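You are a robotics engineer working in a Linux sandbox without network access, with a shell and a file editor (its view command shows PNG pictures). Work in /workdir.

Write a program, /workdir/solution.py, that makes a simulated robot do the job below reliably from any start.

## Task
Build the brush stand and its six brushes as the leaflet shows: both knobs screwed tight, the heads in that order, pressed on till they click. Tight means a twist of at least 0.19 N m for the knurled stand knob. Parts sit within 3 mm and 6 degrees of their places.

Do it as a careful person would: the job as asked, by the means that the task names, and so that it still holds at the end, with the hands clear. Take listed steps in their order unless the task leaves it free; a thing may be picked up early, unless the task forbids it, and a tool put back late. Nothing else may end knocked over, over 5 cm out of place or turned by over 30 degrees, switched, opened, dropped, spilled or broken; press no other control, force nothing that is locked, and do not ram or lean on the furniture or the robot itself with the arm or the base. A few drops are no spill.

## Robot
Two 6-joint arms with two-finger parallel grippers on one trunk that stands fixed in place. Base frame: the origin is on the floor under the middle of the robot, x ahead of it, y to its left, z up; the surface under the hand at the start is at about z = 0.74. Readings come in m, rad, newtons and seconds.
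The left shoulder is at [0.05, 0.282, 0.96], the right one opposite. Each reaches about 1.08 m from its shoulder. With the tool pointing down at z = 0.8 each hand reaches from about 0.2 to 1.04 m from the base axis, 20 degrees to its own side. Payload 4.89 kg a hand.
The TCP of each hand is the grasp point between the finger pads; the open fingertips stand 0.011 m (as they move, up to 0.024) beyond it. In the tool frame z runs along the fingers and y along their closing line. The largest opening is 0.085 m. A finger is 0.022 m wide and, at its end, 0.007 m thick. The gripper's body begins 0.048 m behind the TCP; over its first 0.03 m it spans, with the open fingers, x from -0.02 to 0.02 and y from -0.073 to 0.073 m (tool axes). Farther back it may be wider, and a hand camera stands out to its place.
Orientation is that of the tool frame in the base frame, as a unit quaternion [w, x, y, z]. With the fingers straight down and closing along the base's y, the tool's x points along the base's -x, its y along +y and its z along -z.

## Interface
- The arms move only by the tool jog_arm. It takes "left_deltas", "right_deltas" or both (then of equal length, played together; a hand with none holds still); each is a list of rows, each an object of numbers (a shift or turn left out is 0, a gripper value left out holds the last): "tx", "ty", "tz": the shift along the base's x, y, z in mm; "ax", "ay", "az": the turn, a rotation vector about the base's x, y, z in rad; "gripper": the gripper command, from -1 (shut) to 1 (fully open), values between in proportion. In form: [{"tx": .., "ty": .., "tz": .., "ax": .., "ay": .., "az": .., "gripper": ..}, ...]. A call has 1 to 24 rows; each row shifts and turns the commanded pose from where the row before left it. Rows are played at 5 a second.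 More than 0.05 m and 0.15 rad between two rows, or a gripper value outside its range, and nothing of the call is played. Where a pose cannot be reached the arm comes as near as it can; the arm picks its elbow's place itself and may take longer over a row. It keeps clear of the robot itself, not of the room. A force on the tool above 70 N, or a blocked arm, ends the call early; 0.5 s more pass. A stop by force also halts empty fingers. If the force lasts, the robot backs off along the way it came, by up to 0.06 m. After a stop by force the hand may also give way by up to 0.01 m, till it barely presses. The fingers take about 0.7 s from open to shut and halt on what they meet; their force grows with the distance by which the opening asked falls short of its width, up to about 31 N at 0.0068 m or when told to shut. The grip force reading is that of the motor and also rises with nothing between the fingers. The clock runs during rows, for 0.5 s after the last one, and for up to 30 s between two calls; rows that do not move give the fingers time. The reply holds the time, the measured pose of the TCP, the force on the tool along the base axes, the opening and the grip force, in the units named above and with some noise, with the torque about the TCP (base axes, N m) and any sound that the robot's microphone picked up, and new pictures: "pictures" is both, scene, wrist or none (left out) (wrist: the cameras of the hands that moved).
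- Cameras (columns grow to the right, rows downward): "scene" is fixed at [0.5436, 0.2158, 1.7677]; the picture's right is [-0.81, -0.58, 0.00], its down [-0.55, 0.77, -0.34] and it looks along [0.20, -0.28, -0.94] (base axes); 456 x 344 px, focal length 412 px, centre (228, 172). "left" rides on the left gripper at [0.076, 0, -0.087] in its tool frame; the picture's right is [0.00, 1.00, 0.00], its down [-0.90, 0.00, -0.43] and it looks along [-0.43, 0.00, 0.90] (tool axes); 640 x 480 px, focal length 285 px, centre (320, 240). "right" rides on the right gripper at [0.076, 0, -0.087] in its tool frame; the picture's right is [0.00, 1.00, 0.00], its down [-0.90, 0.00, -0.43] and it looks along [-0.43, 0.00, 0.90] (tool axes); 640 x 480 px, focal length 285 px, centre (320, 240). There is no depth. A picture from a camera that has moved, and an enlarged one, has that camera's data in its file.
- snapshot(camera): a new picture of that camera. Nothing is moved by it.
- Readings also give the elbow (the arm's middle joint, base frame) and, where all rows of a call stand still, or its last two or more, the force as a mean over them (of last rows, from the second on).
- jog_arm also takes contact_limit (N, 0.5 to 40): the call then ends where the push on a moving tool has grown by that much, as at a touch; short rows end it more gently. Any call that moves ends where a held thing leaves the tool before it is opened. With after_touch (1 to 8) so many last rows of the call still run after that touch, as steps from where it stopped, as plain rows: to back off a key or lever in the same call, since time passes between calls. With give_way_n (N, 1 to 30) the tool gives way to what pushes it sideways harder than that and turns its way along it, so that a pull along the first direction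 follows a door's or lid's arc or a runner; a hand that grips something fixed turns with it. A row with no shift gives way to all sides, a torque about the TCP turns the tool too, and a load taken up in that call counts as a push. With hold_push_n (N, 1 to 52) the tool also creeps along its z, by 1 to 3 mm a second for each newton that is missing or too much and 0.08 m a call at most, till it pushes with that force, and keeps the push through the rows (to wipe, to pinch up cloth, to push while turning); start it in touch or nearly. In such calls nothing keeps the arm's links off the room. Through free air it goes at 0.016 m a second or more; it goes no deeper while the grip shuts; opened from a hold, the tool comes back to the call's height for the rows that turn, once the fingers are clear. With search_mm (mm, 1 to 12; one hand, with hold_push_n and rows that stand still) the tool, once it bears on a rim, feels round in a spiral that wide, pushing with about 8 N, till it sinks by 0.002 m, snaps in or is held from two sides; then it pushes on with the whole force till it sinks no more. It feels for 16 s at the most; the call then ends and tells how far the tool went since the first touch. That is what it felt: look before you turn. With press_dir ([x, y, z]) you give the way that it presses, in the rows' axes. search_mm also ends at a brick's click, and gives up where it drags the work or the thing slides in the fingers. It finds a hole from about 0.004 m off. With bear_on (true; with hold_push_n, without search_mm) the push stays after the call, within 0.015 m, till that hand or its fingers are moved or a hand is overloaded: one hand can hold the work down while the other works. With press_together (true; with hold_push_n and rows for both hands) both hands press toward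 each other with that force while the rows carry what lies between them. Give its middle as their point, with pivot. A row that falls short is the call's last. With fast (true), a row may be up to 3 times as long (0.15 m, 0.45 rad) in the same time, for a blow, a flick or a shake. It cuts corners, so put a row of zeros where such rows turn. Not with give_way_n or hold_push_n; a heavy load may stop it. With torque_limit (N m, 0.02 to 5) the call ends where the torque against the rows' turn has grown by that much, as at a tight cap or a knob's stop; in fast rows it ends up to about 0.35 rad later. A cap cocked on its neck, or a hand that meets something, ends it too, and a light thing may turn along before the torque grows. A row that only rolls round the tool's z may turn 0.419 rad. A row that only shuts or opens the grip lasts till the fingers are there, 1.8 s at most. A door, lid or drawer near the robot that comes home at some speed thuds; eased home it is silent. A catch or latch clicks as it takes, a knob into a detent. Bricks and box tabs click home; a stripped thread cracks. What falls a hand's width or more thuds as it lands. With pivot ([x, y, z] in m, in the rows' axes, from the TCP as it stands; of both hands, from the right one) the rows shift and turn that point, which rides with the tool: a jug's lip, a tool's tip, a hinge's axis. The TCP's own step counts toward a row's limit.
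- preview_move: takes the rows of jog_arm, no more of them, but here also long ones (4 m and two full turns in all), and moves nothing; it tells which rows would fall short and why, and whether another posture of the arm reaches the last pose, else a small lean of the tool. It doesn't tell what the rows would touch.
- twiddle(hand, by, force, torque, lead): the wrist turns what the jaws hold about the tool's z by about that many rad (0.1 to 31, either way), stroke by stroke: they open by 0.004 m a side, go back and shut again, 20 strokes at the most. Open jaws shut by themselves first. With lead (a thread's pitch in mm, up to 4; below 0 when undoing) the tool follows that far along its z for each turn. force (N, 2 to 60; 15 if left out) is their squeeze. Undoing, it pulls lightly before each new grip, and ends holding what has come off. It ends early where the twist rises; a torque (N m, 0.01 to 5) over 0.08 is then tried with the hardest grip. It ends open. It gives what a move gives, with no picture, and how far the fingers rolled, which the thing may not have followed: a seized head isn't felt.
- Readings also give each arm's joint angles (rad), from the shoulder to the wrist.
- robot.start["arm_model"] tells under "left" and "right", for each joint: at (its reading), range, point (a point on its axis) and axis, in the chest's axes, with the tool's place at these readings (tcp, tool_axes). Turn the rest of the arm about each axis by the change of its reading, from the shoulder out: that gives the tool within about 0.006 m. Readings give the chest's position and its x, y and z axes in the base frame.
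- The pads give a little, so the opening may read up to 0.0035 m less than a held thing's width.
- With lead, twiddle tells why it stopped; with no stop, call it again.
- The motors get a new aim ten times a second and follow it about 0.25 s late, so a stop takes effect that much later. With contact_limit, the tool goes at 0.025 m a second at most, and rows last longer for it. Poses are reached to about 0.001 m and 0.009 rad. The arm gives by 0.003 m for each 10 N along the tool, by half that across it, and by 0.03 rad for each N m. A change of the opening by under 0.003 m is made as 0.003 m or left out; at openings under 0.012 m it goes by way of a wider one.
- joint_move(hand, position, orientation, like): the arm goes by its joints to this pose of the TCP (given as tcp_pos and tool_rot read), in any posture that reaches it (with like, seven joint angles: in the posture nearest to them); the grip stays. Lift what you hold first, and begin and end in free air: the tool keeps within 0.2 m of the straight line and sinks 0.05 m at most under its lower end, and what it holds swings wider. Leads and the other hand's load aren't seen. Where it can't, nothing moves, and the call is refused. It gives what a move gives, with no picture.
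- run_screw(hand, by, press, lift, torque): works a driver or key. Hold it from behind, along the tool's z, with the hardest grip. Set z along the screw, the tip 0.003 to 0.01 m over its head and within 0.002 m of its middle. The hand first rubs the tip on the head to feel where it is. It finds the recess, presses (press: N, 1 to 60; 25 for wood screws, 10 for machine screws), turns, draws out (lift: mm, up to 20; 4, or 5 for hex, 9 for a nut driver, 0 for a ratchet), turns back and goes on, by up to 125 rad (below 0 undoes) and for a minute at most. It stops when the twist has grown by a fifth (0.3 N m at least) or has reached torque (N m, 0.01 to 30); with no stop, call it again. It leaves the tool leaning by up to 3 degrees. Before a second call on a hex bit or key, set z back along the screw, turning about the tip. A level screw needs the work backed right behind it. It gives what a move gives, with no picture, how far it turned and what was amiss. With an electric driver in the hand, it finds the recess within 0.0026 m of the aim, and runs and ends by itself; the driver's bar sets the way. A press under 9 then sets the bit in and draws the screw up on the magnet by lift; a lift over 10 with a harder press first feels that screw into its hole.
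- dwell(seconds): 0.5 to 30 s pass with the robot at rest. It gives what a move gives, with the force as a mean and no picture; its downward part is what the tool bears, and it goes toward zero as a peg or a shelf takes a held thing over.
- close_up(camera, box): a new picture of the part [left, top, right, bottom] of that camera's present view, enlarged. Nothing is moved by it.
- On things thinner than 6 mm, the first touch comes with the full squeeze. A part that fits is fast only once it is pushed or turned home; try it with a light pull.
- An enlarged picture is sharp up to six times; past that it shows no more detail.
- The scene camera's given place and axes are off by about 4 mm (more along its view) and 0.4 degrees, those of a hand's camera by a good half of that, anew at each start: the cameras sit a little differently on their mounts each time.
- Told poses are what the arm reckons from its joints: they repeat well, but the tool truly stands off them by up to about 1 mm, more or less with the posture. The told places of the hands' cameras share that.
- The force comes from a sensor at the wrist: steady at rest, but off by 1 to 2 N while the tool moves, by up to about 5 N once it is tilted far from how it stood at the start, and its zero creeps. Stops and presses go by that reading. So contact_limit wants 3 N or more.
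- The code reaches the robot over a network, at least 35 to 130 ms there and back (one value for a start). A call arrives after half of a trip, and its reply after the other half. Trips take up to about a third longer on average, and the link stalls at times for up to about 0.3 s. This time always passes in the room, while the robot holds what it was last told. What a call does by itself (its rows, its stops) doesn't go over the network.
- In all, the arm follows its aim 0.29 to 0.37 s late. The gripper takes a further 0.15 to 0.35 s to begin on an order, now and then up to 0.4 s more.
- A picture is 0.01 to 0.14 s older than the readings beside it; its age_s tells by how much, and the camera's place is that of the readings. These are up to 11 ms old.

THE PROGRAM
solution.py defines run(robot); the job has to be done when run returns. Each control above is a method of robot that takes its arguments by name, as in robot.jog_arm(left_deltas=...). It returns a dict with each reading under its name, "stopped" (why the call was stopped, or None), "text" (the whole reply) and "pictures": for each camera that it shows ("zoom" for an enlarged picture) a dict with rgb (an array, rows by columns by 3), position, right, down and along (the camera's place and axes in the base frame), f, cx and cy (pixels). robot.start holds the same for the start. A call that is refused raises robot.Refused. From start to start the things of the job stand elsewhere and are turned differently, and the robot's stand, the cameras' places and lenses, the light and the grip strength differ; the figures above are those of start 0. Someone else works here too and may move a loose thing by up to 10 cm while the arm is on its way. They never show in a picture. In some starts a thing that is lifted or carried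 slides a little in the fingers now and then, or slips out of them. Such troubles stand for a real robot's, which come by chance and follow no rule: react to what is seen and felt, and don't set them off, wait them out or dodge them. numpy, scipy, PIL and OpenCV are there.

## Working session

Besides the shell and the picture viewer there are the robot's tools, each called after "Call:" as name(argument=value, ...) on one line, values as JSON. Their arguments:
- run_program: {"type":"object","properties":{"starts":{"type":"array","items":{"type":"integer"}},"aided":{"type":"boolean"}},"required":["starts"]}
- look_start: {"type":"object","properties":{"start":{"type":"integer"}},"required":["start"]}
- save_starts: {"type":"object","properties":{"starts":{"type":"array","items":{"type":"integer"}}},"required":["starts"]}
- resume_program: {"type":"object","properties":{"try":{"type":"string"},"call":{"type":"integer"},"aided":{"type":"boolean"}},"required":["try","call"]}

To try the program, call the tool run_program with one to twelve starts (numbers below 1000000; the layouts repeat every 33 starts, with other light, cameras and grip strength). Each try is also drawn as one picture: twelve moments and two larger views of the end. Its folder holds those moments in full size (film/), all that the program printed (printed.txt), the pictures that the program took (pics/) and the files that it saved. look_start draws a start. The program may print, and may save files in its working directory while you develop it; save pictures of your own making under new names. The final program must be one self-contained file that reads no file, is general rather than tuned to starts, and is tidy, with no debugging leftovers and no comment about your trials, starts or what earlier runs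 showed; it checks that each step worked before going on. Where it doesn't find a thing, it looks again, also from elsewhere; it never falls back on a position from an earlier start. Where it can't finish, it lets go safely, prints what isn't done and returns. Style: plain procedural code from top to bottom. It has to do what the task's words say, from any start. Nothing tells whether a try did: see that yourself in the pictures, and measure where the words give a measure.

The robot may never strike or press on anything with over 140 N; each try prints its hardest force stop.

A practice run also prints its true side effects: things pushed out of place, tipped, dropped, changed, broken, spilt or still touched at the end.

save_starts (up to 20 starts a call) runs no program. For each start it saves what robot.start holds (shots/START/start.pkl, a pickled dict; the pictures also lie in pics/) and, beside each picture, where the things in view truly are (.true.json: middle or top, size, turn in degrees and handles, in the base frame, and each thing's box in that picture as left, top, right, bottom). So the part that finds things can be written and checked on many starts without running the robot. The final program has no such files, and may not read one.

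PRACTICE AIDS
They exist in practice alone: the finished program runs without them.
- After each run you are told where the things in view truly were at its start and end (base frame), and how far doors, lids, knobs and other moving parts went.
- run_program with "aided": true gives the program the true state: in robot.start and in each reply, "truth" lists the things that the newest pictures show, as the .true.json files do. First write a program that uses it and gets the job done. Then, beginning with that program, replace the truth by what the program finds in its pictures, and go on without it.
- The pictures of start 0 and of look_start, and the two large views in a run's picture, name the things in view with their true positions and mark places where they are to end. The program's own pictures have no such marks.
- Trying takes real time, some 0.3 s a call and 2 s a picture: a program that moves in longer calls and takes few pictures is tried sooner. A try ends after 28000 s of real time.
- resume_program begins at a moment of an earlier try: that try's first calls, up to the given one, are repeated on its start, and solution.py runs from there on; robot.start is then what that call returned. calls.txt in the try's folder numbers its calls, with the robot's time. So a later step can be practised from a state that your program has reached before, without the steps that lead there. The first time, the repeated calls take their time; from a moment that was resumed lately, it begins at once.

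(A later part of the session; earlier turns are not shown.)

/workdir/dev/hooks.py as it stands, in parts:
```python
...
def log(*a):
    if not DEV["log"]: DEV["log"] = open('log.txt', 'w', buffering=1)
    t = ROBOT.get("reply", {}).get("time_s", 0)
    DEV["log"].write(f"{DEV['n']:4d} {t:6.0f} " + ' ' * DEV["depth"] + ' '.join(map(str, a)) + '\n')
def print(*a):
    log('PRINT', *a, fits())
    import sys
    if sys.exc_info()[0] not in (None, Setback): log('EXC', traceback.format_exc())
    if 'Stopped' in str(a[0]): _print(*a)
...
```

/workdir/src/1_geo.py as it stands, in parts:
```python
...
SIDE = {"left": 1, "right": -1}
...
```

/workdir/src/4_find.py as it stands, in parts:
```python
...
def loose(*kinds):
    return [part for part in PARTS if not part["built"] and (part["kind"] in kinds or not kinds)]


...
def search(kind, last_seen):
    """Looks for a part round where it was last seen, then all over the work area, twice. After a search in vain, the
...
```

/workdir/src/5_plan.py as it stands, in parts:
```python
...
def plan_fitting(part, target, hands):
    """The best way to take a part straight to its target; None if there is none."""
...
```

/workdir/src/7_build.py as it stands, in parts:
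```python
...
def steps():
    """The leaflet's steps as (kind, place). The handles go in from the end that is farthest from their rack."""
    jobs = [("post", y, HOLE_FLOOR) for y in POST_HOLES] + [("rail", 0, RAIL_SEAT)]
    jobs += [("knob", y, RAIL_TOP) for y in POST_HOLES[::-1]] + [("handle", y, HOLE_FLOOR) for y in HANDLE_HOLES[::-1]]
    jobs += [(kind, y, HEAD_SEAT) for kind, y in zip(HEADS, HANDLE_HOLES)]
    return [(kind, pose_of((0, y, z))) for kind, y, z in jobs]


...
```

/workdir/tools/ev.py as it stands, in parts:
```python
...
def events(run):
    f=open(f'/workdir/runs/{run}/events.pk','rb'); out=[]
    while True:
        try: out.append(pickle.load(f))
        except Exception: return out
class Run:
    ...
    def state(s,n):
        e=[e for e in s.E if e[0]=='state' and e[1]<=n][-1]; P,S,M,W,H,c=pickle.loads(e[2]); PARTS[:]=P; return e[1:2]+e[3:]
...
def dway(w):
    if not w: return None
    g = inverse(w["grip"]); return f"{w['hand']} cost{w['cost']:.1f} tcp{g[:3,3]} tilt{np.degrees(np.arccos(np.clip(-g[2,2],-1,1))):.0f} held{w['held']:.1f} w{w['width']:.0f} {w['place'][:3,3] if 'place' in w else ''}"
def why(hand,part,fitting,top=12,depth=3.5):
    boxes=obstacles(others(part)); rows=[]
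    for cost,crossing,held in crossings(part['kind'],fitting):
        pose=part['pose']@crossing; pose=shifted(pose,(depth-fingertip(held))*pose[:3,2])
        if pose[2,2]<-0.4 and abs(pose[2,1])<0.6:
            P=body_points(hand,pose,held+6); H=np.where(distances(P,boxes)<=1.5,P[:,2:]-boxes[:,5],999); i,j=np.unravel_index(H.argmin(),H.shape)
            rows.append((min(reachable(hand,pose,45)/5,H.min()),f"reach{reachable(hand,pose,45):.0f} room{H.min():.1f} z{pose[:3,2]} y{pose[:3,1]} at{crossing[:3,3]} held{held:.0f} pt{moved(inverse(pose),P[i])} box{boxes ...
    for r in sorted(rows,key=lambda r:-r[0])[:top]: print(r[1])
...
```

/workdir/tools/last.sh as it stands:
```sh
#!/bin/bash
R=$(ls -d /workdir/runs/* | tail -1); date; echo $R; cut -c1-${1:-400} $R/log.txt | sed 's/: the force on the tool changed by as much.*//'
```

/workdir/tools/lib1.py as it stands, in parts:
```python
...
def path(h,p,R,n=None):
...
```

```bash
cd /workdir && cat > tools/tail.sh <<'EOF'
#!/bin/bash
# tail.sh RUN FROM [LINES] : compact log
awk -v a=$2 '$1>=a' /workdir/runs/$1/log.txt | grep -v "recover\|fit ->\|=====\|plan_fitting -> .*None\|get_at\|  part " | sed 's/  */ /g' | cut -c1-${4:-150} | head -${3:-30}
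EOF
chmod +x tools/tail.sh; for s in 1019 1020; do echo == $s; n=$(grep -m1 "forced" runs/049_start$s/log.txt | awk '{print $1}'); tools/tail.sh 049_start$s $n 26; done
```

```text
== 1019
 109 123 PRINT forced drop post [ 35. -48. 23.]
 111 125 PRINT Setback: dropped 
 115 131 inspect -> right post False 0.07 [26.9 2.5 31.8] h-44 l0.3 
 115 131 search post [27. 2.4 59.8]
 137 134 search -> ['[ 70. -308. -20.] h0 l0.0', '[ 74.3 -68.2 -11.9] h-102 l90.8'] cpu3.0
 137 134 PRINT Setback: the post was not where it had been 0.95[ 2.4 -1.4 -3.6]1.4 0.48[-0.1 -0.1 0. ]1.5 0.46[-0.9 3.2 1. ]0.9 0.46[ 1.1 -0. -1.3]6.1
 141 143 inspect -> right post True 1.16 [ 75.6 -68.4 -12.5] h-102 l89.9 
 141 143 plan_shifting -> post ['left', 'right'] None 
 141 143 plan_shifting -> post ['right'] None 
 141 143 plan_shifting -> post ['left'] None 
 141 143 plan_pushing -> post None 
 141 143 PRINT Setback: the post cannot be got at 0.91[ 0.6 0.5 -0.3]1.8 0.88[-0.2 0.1 -0.6]0.7 0.89[0. 0. 0.]0.1
 147 153 inspect -> right post True 1.14 [ 75.3 -68.3 -12.6] h-102 l90.1 
 147 153 plan_shifting -> post ['left', 'right'] None 
 147 153 plan_shifting -> post ['right'] None 
 147 153 plan_shifting -> post ['left'] None 
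 147 153 plan_pushing -> post None 
 147 153 PRINT Setback: the post cannot be got at 0.86[ 0.9 -0.3 -0.3]1.2 0.93[-0.8 -0. 0.7]2.7 0.89[-0.1 0. 0.2]0.3
 153 164 inspect -> right post True 1.16 [ 75.5 -68.2 -12.3] h-102 l90.0 
 153 164 plan_shifting -> post ['left', 'right'] None 
 153 164 plan_shifting -> post ['right'] None 
 153 164 plan_shifting -> post ['left'] None 
 153 164 plan_pushing -> post None 
 153 164 PRINT Setback: the post cannot be got at 0.93[ 0.8 0.4 -0.6]1.1 0.85[ 0.8 -0.3 0.1]1.3 0.84[-0.2 0. 0.3]0.3
 159 174 inspect -> right post True 1.16 [ 75.7 -68.2 -13. ] h-102 l89.9 
 159 174 plan_shifting -> post ['left', 'right'] None 
== 1020
 124 128 PRINT forced drop post [ 9. 104. 21.]
 126 131 PRINT Setback: dropped 
 130 137 inspect -> right post False 0.12 [ -0.1 155. 29.1] h89 l0.1 
 130 137 search post [ -0.1 155. 57.1]
 142 145 search -> ['[ 70. -308. -20.] h0 l0.0', '[ 9.8 102.7 9.2] h87 l91.5', '[ 237.2 -226.5 -29.6] h-95 l90.7', '[ 243.2 -175.1 -30.4] h-97 l89.2']
 142 145 PRINT Setback: the post was not where it had been 0.39[-2. -4.5 2.5]0.9 0.99[-0.6 0. 1.1]1.4 0.61[-3.1 1.5 2.6]3.4 0.56[-2.5 4.1 2.5]2.8 0.59
 146 152 inspect -> left post True 1.28 [ 11.5 102.4 7.2] h88 l89.7 
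 146 152 plan_shifting -> post ['left', 'right'] left cost1.5 tcp[-20.9 0. 34.7] tilt95 held16.0 w30 
 146 152 plan_shifting -> post ['left'] left cost1.5 tcp[-20.9 0. 34.7] tilt95 held16.0 w30 
 151 163 grasp -> 0.99[ 0.4 -0. -0.3]0.3 0.94[-0.1 -0. -0.6]0.4 0.99[ 0. -0. -0.1]0.1 0.96[-0.2 0.4 0. ]0.3 open16.0 tool[ 10.4 137.5 28.3] z[ 10.2 8.
 153 164 grip 0.98[-0.2 0. 1.4]0.1 
 157 173 set_down -> post [-164.8 72.2 -12.9] h90 l89.7 for [-165. 72.1 -11. ] h90 l90.0 
 161 180 inspect -> left post True 1.25 [-164.8 72.3 -12.1] h90 l90.3 
 161 180 plan_fitting -> ['left'] left cost0.9 tcp[20.1 -0. 57.1] tilt45 held16.0 w30 
 163 186 PRINT Setback: the post seems to have moved 0.75[ 1.2 0. -0.4]0.2 0.99[ 0.5 -0. -0.4]0.7 0.88[ 0.3 -0. -0.2]0.1 0.45[ 0.4 0.1 -0. ]0.6
 171 204 inspect -> right post True 1.19 [-164.2 72.2 -12.9] h90 l89.8 
 171 204 plan_shifting -> post ['left', 'right'] None 
 176 215 inspect -> left post True 1.17 [-164.7 72.3 -12.2] h90 l90.2 
 176 215 plan_shifting -> post ['left'] left cost1.2 tcp[21.7 -0. 46.6] tilt65 held16.0 w30 
 181 226 grasp -> 0.98[ 0.4 -0. -0.3]0.2 0.60[ 0.2 -0.2 -1.5]1.4 0.92[ 0.2 -0. -0.2]0.2 0.99[ 0.6 -0. -0.3]0.8 0.60[-0.4 0.1 1.2]2.0 0.87[ 0.3 -0. -0.
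 183 227 grip 0.78[-0.2 -0. 0.1]0.0 
 187 235 set_down -> post [-165.8 -32.9 -12.6] h90 l90.1 for [-165. -32.9 -11. ] h90 l90.0 
 193 248 inspect -> right post True 1.18 [-165.4 -33.2 -12.5] h90 l90.0 
 193 248 plan_shifting -> post ['left', 'right'] left cost1.6 tcp[20.9 0. 34.7] tilt95 held16.0 w38 
 198 261 inspect -> left post True 1.14 [-165.5 -33.2 -12.5] h90 l89.9 
 198 261 plan_shifting -> post ['left'] left cost1.5 tcp[20.9 -0. 34.7] tilt95 held16.0 w30 
```

```bash
cd /workdir && for s in 1013 1015 1016 1017 1018 1021; do echo == $s; grep -E "forced|search ->|GAVE|Stopped|push |EXC|cannot be got" runs/049_start$s/log.txt | sed 's/  */ /g; s/PRINT //' | cut -c1-120 | uniq -f2 -c | sed 's/  */ /g'; done
```

```text
== 1013
 1 338 830 search -> ['[-50. 310. -20.] h0 l0.0', '[ 10. 250. -20.] h0 l0.0', '[ 10. 310. -20.] h0 l0.0', '[ 70. 250. -20.
 1 380 910 forced drop handle [ -3. -41. 80.]
 1 395 921 search -> ['[ 10. 250. -20.] h0 l0.0', '[ 10. 310. -20.] h0 l0.0', '[ 70. 250. -20.] h0 l0.0', '[ 70. 310. -20.
 1 595 1292 forced drop powder head [-53. 96. 101.]
 1 630 1308 search -> ['[-40.4 184.9 -13.5] h151 l79.9'] cpu9.3
 1 705 1468 forced drop blusher head [ 0. 117. 181.]
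 1 748 1497 search -> ['[140.5 165.6 -13. ] h-142 l82.3'] cpu11.1
 1 820 1640 forced drop buffing head [ -56. -201. 113.]
 1 841 1649 search -> ['[ -69.2 -193.7 -12.9] h3 l82.6'] cpu4.7
 1 896 1751 forced drop highlighter head [ -89. -151. 136.]
 1 915 1762 search -> ['[ -85.9 -190.8 -12.3] h95 l84.9'] cpu4.2
 1 986 1906 forced drop blending head [-67. 4. 153.]
 1 1020 1916 search -> ['[-98.5 -59.2 -11.6] h119 l87.6'] cpu10.0
 1 1071 2022 forced drop concealer head [ -47. -131. 95.]
 1 1092 2034 search -> ['[-105.1 -98.2 -11.7] h-22 l87.2'] cpu5.2
== 1015
 1 205 288 forced drop knob [-77. -71. 46.]
 1 215 296 search -> ['[-157.7 -180.8 -19.7] h114 l1.4', '[-71. -76.8 -19.9] h4 l1.3'] 
 1 283 559 search -> ['[-107.9 -216.3 -19.9] h-46 l0.6'] 
 1 341 824 forced drop handle [-32. 120. 64.]
 1 350 836 search -> ['[-50. 310. -20.] h0 l0.0', '[ 10. 250. -20.] h0 l0.0', '[ 10. 310. -20.] h0 l0.0', '[ 70. 250. -20.
 1 458 1029 forced drop handle [ 7. 239. 85.]
 1 483 1045 search -> ['[ 70. 250. -20.] h0 l0.0', '[ 70. 310. -20.] h0 l0.0', '[ 11.6 246.2 -19.8] h-164 l5.2'] 
 1 557 1173 forced drop handle [ 15. 154. 82.]
 1 577 1189 search -> ['[163.3 139.4 -38.9] h-93 l94.6'] 
 1 583 1205 Setback: the handle cannot be got at 0.74[ 5.9 -1.7 -8.7]4.2 0.50[ 18.6 -6.4 -14.2]13.8 0.87[ 1.1 -1.4 1.3]2.2
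 1 589 1221 Setback: the handle cannot be got at 0.48[ 6.8 -1.5 -3.7]2.5 0.73[ 11.8 2.1 -14.2]3.8 0.88[ 1.3 -0. 1.3]2.4
 1 595 1237 Setback: the handle cannot be got at 0.32[ 2.3 -3.4 -2.8]1.6 0.52[ 16.5 -5.8 -12.8]11.6 0.89[ 1.2 -2.5 1.1]2.2
 1 599 1248 Setback: the handle cannot be got at 0.99[ 4.7 4. -4.7]2.8 0.83[2.1 3.7 0.2]3.5 0.76[-3.1 -2.3 9.2]10.7
 1 605 1264 Setback: the handle cannot be got at 0.88[ 5.6 0.1 -5.6]6.4 0.75[ 17.7 -5. -13.7]11.5 0.83[ 0.4 -3. 1.7]3.2
 1 608 1279 Stopped. Not done: handle, powder head, blusher head, buffing head, highlighter head, blending head, concealer
== 1016
 1 235 304 forced drop knob [ -53. -204. 58.]
 1 250 312 search -> ['[ 119.7 -244.5 -19.9] h125 l1.5', '[ -57.3 -204.4 -19.9] h-71 l1.1'] 
 1 451 949 search -> ['[ 10. 310. -20.] h0 l0.0', '[ 70. 250. -20.] h0 l0.0', '[ 70. 310. -20.] h0 l0.0', '[ -0.5 199.6 -1
 1 682 1349 forced drop buffing head [ 34. -90. 122.]
 1 705 1360 search -> ['[ 63.5 -133.8 -12.7] h102 l83.5'] cpu6.0
 1 826 1582 forced drop blending head [-23. -58. 132.]
 1 850 1594 search -> ['[-70.7 -69.8 -12. ] h158 l85.8'] cpu6.2
== 1017
 1 205 320 forced drop knob [ -23. -156. 74.]
 1 218 331 search -> ['[-101.7 52.8 -19.8] h75 l0.8', '[-110.3 -163.7 -8. ] h-3 l84.9'] 
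 1 309 678 forced drop knob [-85. 70. 44.]
 1 325 687 search -> ['[-84.8 72. -19.9] h-49 l0.9'] 
 1 447 1072 forced drop handle [ 3. 53. 85.]
 1 460 1084 search -> ['[ 10. 310. -20.] h0 l0.0', '[ 70. 250. -20.] h0 l0.0', '[ 70. 310. -20.] h0 l0.0', '[45.2 44.1 -1.
 2 488 1104 search -> ['[ 10. 310. -20.] h0 l0.0', '[ 70. 250. -20.] h0 l0.0', '[ 70. 310. -20.] h0 l0.0', '[3.1 7.2 6.3] 
 2 517 1134 search -> ['[ 10. 310. -20.] h0 l0.0', '[ 70. 250. -20.] h0 l0.0', '[ 70. 310. -20.] h0 l0.0', '[ 245.9 -224.5
 1 578 1182 search -> ['[ 10. 310. -20.] h0 l0.0', '[ 70. 250. -20.] h0 l0.0', '[ 70. 310. -20.] h0 l0.0', '[ 259.8 -182.8
 1 580 1193 Stopped. Not done: handle, handle, handle, handle, powder head, blusher head, buffing head, highlighter head, 
== 1018
 1 263 569 forced drop knob [-13. 133. 79.]
 1 272 577 search -> ['[-100.3 118.9 -19.9] h130 l6.6'] 
 1 481 1110 forced drop handle [ 15. 154. 82.]
 1 493 1121 search -> ['[ 44.7 146.6 -13.8] h-67 l89.6'] 
 1 497 1128 Setback: the handle cannot be got at 0.80[-0.1 -0.1 3.5]4.7 0.79[ 1.6 -0.5 1.9]3.5 0.78[ 1.4 -0.6 1.5]2.4
 1 501 1147 Setback: the handle cannot be got at 0.78[ 1.7 -0.4 1.8]3.4 0.73[ 1.9 -8.6 4.8]9.4 0.80[ 0.8 -1.4 2.7]3.7
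 1 505 1166 Setback: the handle cannot be got at 0.80[-0.3 -0.2 3.7]4.9 0.75[ 2.3 -1.9 -0.3]1.5 0.79[ 1.4 -0.6 1.4]2.6
 1 509 1185 Setback: the handle cannot be got at 0.78[ 1.7 -0.6 1.7]3.5 0.80[0.6 0. 2.3]3.8 0.79[ 1. -2. 2.4]3.6
 1 513 1204 Setback: the handle cannot be got at 0.78[ 0.8 -8.8 5.6]11.1 0.78[ 1.7 -0.8 1.5]3.8 0.77[ 0.3 -2.2 3.7]5.4
 1 514 1220 Stopped. Not done: handle, powder head, blusher head, buffing head, highlighter head, blending head, concealer
== 1021
 1 220 296 forced drop knob [-107. -184. 45.]
 1 232 304 search -> ['[ 111.8 -244.5 -20. ] h128 l1.5', '[-110. -216.5 -6.8] h145 l92.4'] 
 1 327 654 forced drop knob [-92. -51. 50.]
 1 340 669 search -> ['[-90.9 -48.4 -19.9] h-70 l0.9'] 
 1 588 1262 forced drop powder head [ -57. -129. 104.]
 1 1283 2371 GAVE UP powder head []
 1 1411 2624 forced drop highlighter head [-22. 8. 159.]
 1 1439 2646 search -> ['[-188.1 28.2 -12.1] h-0 l85.7'] cpu6.9
 1 1494 2745 forced drop blending head [-114. 83. 155.]
 1 1520 2754 search -> ['[-126.8 46.4 -12.5] h15 l84.6'] cpu8.3
 1 1604 2949 forced drop concealer head [-30. -56. 149.]
 1 1622 2964 search -> ['[-55. -56.3 -11.4] h167 l88.2'] cpu3.9
 1 1651 3011 search -> ['[-120.1 -47.9 -12.2] h-21 l85.4'] 
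```

```bash
cd /workdir && tools/tail.sh 049_start1020 198 12; cat > /tmp/t2.py <<'EOF'
exec(open('/workdir/tools/ev.py').read().split("if __name__")[0])
np.set_printoptions(precision=2,suppress=True,linewidth=220)
r=Run('049_start1020')
for n in (161,171,176,193,198):
    e=max([e for e in r.ref if e[1]=='inspect' and e[6][-1]==n and e[2]=='post'],key=lambda e:e[5]); r.state(n); part=[p for p in loose('post') if p['pose'][0,3]<-100][0]; part['pose']=e[4]
    print(n,e[4][:3,3],e[4][2,:3],dway(plan_fitting(part,steps()[0][1],SIDE)))
why('left',part,True,4,3.5)
r=Run('049_start1019'); r.state(147); part=[p for p in loose('post') if p['pose'][2,2]<0.5][0]; print(part['pose'][:3]); why('right',part,False,5,2);why('left',part,False,3,2)
EOF
python3 /tmp/t2.py; python3 tools/ev.py 049_start1020 3 0.55 163 171 176
```

```text
 198 261 inspect -> left post True 1.14 [-165.5 -33.2 -12.5] h90 l89.9 
 198 261 plan_shifting -> post ['left'] left cost1.5 tcp[20.9 -0. 34.7] tilt95 held16.0 w30 
 203 272 grasp -> 0.93[ 1.1 -0.2 -0.1]1.1 0.90[ 0.6 -0.7 -0.5]2.3 0.88[-0.1 0.1 0.2]0.1 0.99[ 0.6 -0. -0.4]0.8 0.57[-0.2 0. 0.5]1.5 0.87[ 0.2 -0. -0.2
 205 273 grip 0.92[-0.4 0. 0.9]0.0 
 209 281 set_down -> post [-165. 72. -12.4] h90 l90.1 for [-165. 72.1 -11. ] h90 l90.0 
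 213 287 inspect -> left post True 1.17 [-164.8 72.1 -12.7] h90 l90.0 
 213 287 plan_shifting -> post ['left', 'right'] left cost1.5 tcp[20.9 -0. 34.7] tilt95 held16.0 w30 
 213 287 plan_shifting -> post ['left'] left cost1.5 tcp[20.9 -0. 34.7] tilt95 held16.0 w30 
 215 292 PRINT Setback: the post seems to have moved 0.78[ 1.1 -0.1 -0.1]1.1 0.99[ 0.1 -0. -0. ]0.3 0.87[ 0.1 0. -0.1]0.1 0.54[0.1 0.4 0. ]0.2
 218 302 PRINT Stopped. Not done: post, post, rail, knob, knob, handle, handle, handle, handle, handle, handle, powder head, blusher head, buffing hea
 218 302 END
161 [-164.82   72.33  -12.11] [ 1.    0.09 -0.01] right cost0.9 tcp[20.11 -0.   57.11] tilt45 held16.0 w30 
171 [-164.24   72.25  -12.87] [0.99 0.14 0.  ] None
176 [-164.7    72.3   -12.22] [ 1.   0.1 -0. ] right cost0.9 tcp[20.11 -0.   57.11] tilt45 held16.0 w30 
193 [-165.39  -33.2   -12.48] [ 0.99  0.14 -0.  ] None
198 [-165.5   -33.16  -12.54] [0.99 0.11 0.  ] None
reach93 room-2.0 z[ 0.1  -0.42 -0.9 ] y[-0.99  0.   -0.11] at[ 0.  0. 42.] held16 pt[-11.    17.5   24.24] box[-30.   0. 171. 370.   0. -20.]
reach93 room-2.0 z[ 0.1  -0.42 -0.9 ] y[-0.99  0.   -0.11] at[ 0.  0. 37.] held16 pt[-11.    17.5   24.24] box[-30.   0. 171. 370.   0. -20.]
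reach96 room-3.3 z[ 0.09 -0.57 -0.81] y[-0.99  0.   -0.11] at[ 0.  0. 42.] held16 pt[-11.    17.5   24.24] box[-30.   0. 171. 370.   0. -20.]
reach95 room-3.3 z[ 0.09 -0.57 -0.81] y[-0.99  0.   -0.11] at[ 0.  0. 37.] held16 pt[-11.    17.5   24.24] box[-30.   0. 171. 370.   0. -20.]
[[  0.12   0.97  -0.21  75.63]
 [ -0.03  -0.21  -0.98 -68.42]
 [ -0.99   0.12   0.   -12.49]]
reach143 room-8.8 z[ 0.2   0.39 -0.9 ] y[-0.97  0.21 -0.12] at[ 0.   0.  36.5] held16 pt[ 11.   -24.    18.24] box[ 105.   -124.44    0.      0.     18.5    -1.5 ]
reach118 room-8.8 z[ 0.2   0.39 -0.9 ] y[ 0.97 -0.21  0.12] at[ 0.   0.  36.5] held16 pt[-11.    24.    18.24] box[ 105.   -124.44    0.      0.     18.5    -1.5 ]
reach111 room-9.6 z[ 0.16  0.14 -0.98] y[ 0.97 -0.21  0.12] at[ 0.   0.  36.5] held16 pt[ 5.5  17.5  24.24] box[ 105.   -100.74    0.      0.     18.5    -1.5 ]
reach118 room-9.6 z[ 0.16  0.14 -0.98] y[-0.97  0.21 -0.12] at[ 0.   0.  36.5] held16 pt[ -5.5  -17.5   24.24] box[ 105.   -100.74    0.      0.     18.5    -1.5 ]
reach86 room-11.5 z[ 0.1  -0.11 -0.99] y[ 0.97 -0.21  0.12] at[ 0.   0.  36.5] held16 pt[11.   17.5  24.24] box[ 105.   -100.74    0.      0.     18.5    -1.5 ]
reach-67 room-12.3 z[ 0.1  -0.11 -0.99] y[ 0.97 -0.21  0.12] at[ 0.    0.   18.25] held16 pt[11.   11.   24.24] box[105.   -77.04   0.     0.    18.5   -1.5 ]
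reach-67 room-12.3 z[ 0.1  -0.11 -0.99] y[-0.97  0.21 -0.12] at[ 0.    0.   18.25] held16 pt[-11.   -11.    24.24] box[105.   -77.04   0.     0.    18.5   -1.5 ]
reach-49 room-14.2 z[ 0.04 -0.36 -0.93] y[ 0.97 -0.21  0.12] at[ 0.   0.  36.5] held16 pt[11.   17.5  24.24] box[ 105.   -100.74    0.      0.     18.5    -1.5 ]
```

View /workdir/v/m.png

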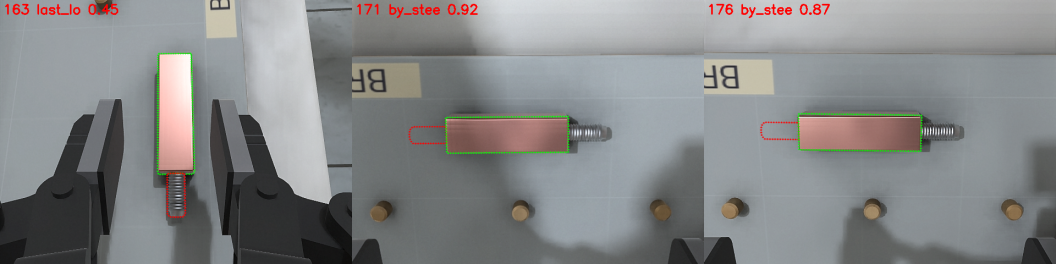

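```bash
cd /workdir && cat > /tmp/d.py <<'EOF'
import glob,re
n=0; carries=0
for f in sorted(glob.glob('/workdir/runs/0[34][0-9]_start*/log.txt')):
    b=int(f.split('/')[3][:3])
    if b<34 or b in (35,36,37,38,39,41,48): continue
    L=open(f).read().split('\n'); n+=1
    for i,l in enumerate(L):
        if 'grasp ->' in l: carries+=1
        if 'Setback' in l and ('left the tool' in l or 'does not hold' in l):
            j=max(k for k in range(i) if 'grasp ->' in L[k] or 'plan_' in L[k])
            if 'grasp' not in L[j]: continue
            kind=re.findall(r'inspect -> \w+ (\w+)',' '.join(x for x in L[i:i+8]))[:1]
            if kind and kind[0] not in ('post','handle','rail'): print(end='.'); continue
            nxt=[x for x in L[i:i+40] if re.search(r'inspect -> \w+ %s True'%kind[0],x)][:1] if kind else []
            g=re.search(r'tool\[(.*?)\]',L[j])[1].split(); s=[re.search(r'tool\[(.*?)\]',x)[1].split() for x in L[i-2:i] if 'SHORT' in x]
            print('\n',f.split('/')[3],kind,int(l.split()[1])-int(L[j].split()[1]),'s from',g[:2],'at',s and s[0],'->',re.sub(' +',' ',nxt[0].split('True')[1][5:]) if nxt else None,'STOPPED' if 'Stopped' in ''.join(L[-4:]) else '',end='')
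print('\n',n,carries)
EOF
python3 /tmp/d.py | tr -d "'"; cat > /tmp/l.py <<'EOF'
exec(open('/workdir/tools/ev.py').read().split("if __name__")[0])
S=[]
for d in sorted(glob.glob('/workdir/runs/04[2-9]_start*')):
    R=[e for e in events(os.path.basename(d)) if e[0]=='refine']
    for i,e in enumerate(R):
        if e[1]=='last_look' and e[5]<0.56:
            nx=[x for x in R[i+1:i+14] if x[1]=='inspect' and x[2]==e[2] and np.linalg.norm(x[3][:3,3]-e[3][:3,3])<1 and x[6][0]-e[6][0]<16]
            S.append((round(float(e[5]),2),e[2][:4],(round(float(nx[0][5]),1),round(float(np.linalg.norm(nx[0][4][:3,3]-e[3][:3,3])))) if nx else ''))
print(sorted(S,key=lambda s:s[0]))
EOF
python3 /tmp/l.py | tr -d "'"
```

```text
.
 034_start41 [rail] 1 s from [105.2, -10.2] at [] ->  [103.6 1.2 -9.6] yaw20.8 z[57.5 -3.4]  ....
 034_start53 [post] 1 s from [54.6, -250.3] at [] ->  [ 43.1 -235. 2.7] h-23 l90.6  STOPPED..
 040_start36 [handle] 1 s from [3.4, 309.7] at [] ->  [ 7. 311.8 -21.5] h-36 l6.8  ..
 040_start46 [handle] 1 s from [64.8, 309.8] at [] ->  [ 67.9 310.3 -20.3] h-26 l6.1  STOPPED...
 042_start341 [handle] 1 s from [4., 310.3] at [] ->  [ 9.8 310.6 -20.6] h7 l0.2  ......
 042_start357 [handle] 4 s from [63.7, 250.3] at [26.5, 152.2, 156.5] ->  [ 55.7 217.5 -12.9] h-173 l89.9  STOPPED........
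 049_start1013 [handle] 1 s from [-55.4, 248.8] at [] ->  [-51.6 250.3 -20.4] h1 l1.8  
 049_start1013 [handle] 1 s from [124.7, -135.9] at [] ->  [ 161.6 -164. -12.5] h152 l89.7  
 049_start1016 [handle] 4 s from [3.4, 249.6] at [0.1, 150.2, 178.3] ->  [ -1.1 199.7 -12.5] h-163 l89.9  .
 81 1367
[(0.0, knob, (1.0, 0)), (0.0, knob, ), (0.0, knob, (0.0, 1)), (0.0, knob, (0.0, 2)), (0.0, knob, (0.0, 1)), (0.0, knob, (0.0, 2)), (0.0, blen, (0.0, 1)), (0.0, knob, (0.0, 2)), (0.0, knob, (0.0, 1)), (0.0, knob, (0.0, 2)), (0.01, knob, (1.0, 0)), (0.18, knob, (1.0, 0)), (0.2, knob, (1.0, 1)), (0.2, knob, (1.0, 1)), (0.2, knob, ), (0.2, knob, (1.0, 1)), (0.2, knob, ), (0.28, knob, (0.8, 11)), (0.28, knob, (0.9, 12)), (0.29, knob, (1.0, 1)), (0.32, knob, (1.0, 1)), (0.38, knob, (1.0, 1)), (0.39, knob, ), (0.4, knob, (1.0, 1)), (0.41, knob, ), (0.45, post, (0.9, 1)), (0.54, rail, ), (0.54, post, )]
```

```bash
cd /workdir; ls; ls dev tools src; wc -l src/*
```

```text
dev
pics
runs
shots
solution.py
src
start0
tools
v
dev:
held.pk
hooks.py
mc.py
mc1.pk
mc1.txt
mc11.pk
mc12.pk
mc2.py
mc5.pk
parts024.pk
solution_030.py
solution_040.py
solution_044.py
solution_045.py
solution_047.py
src_034
src_040
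src_044
src_046
t_survey.py
x_drop.py
x_force.py
x_forearm.py
x_press.py
x_relax.py
x_reseat.py
x_sq.py
x_tight.py

src:
1_geo.py
2_see.py
3_move.py
4_find.py
5_plan.py
6_handle.py
7_build.py

tools:
build.sh
ev.py
heads.py
last.sh
lib0.py
lib1.py
mont.py
off.py
sub.py
sum.py
tab.py
tail.sh
truth.py
vis.py
  187 src/1_geo.py
  303 src/2_see.py
  266 src/3_move.py
  265 src/4_find.py
  219 src/5_plan.py
  318 src/6_handle.py
  207 src/7_build.py
 1765 total
```

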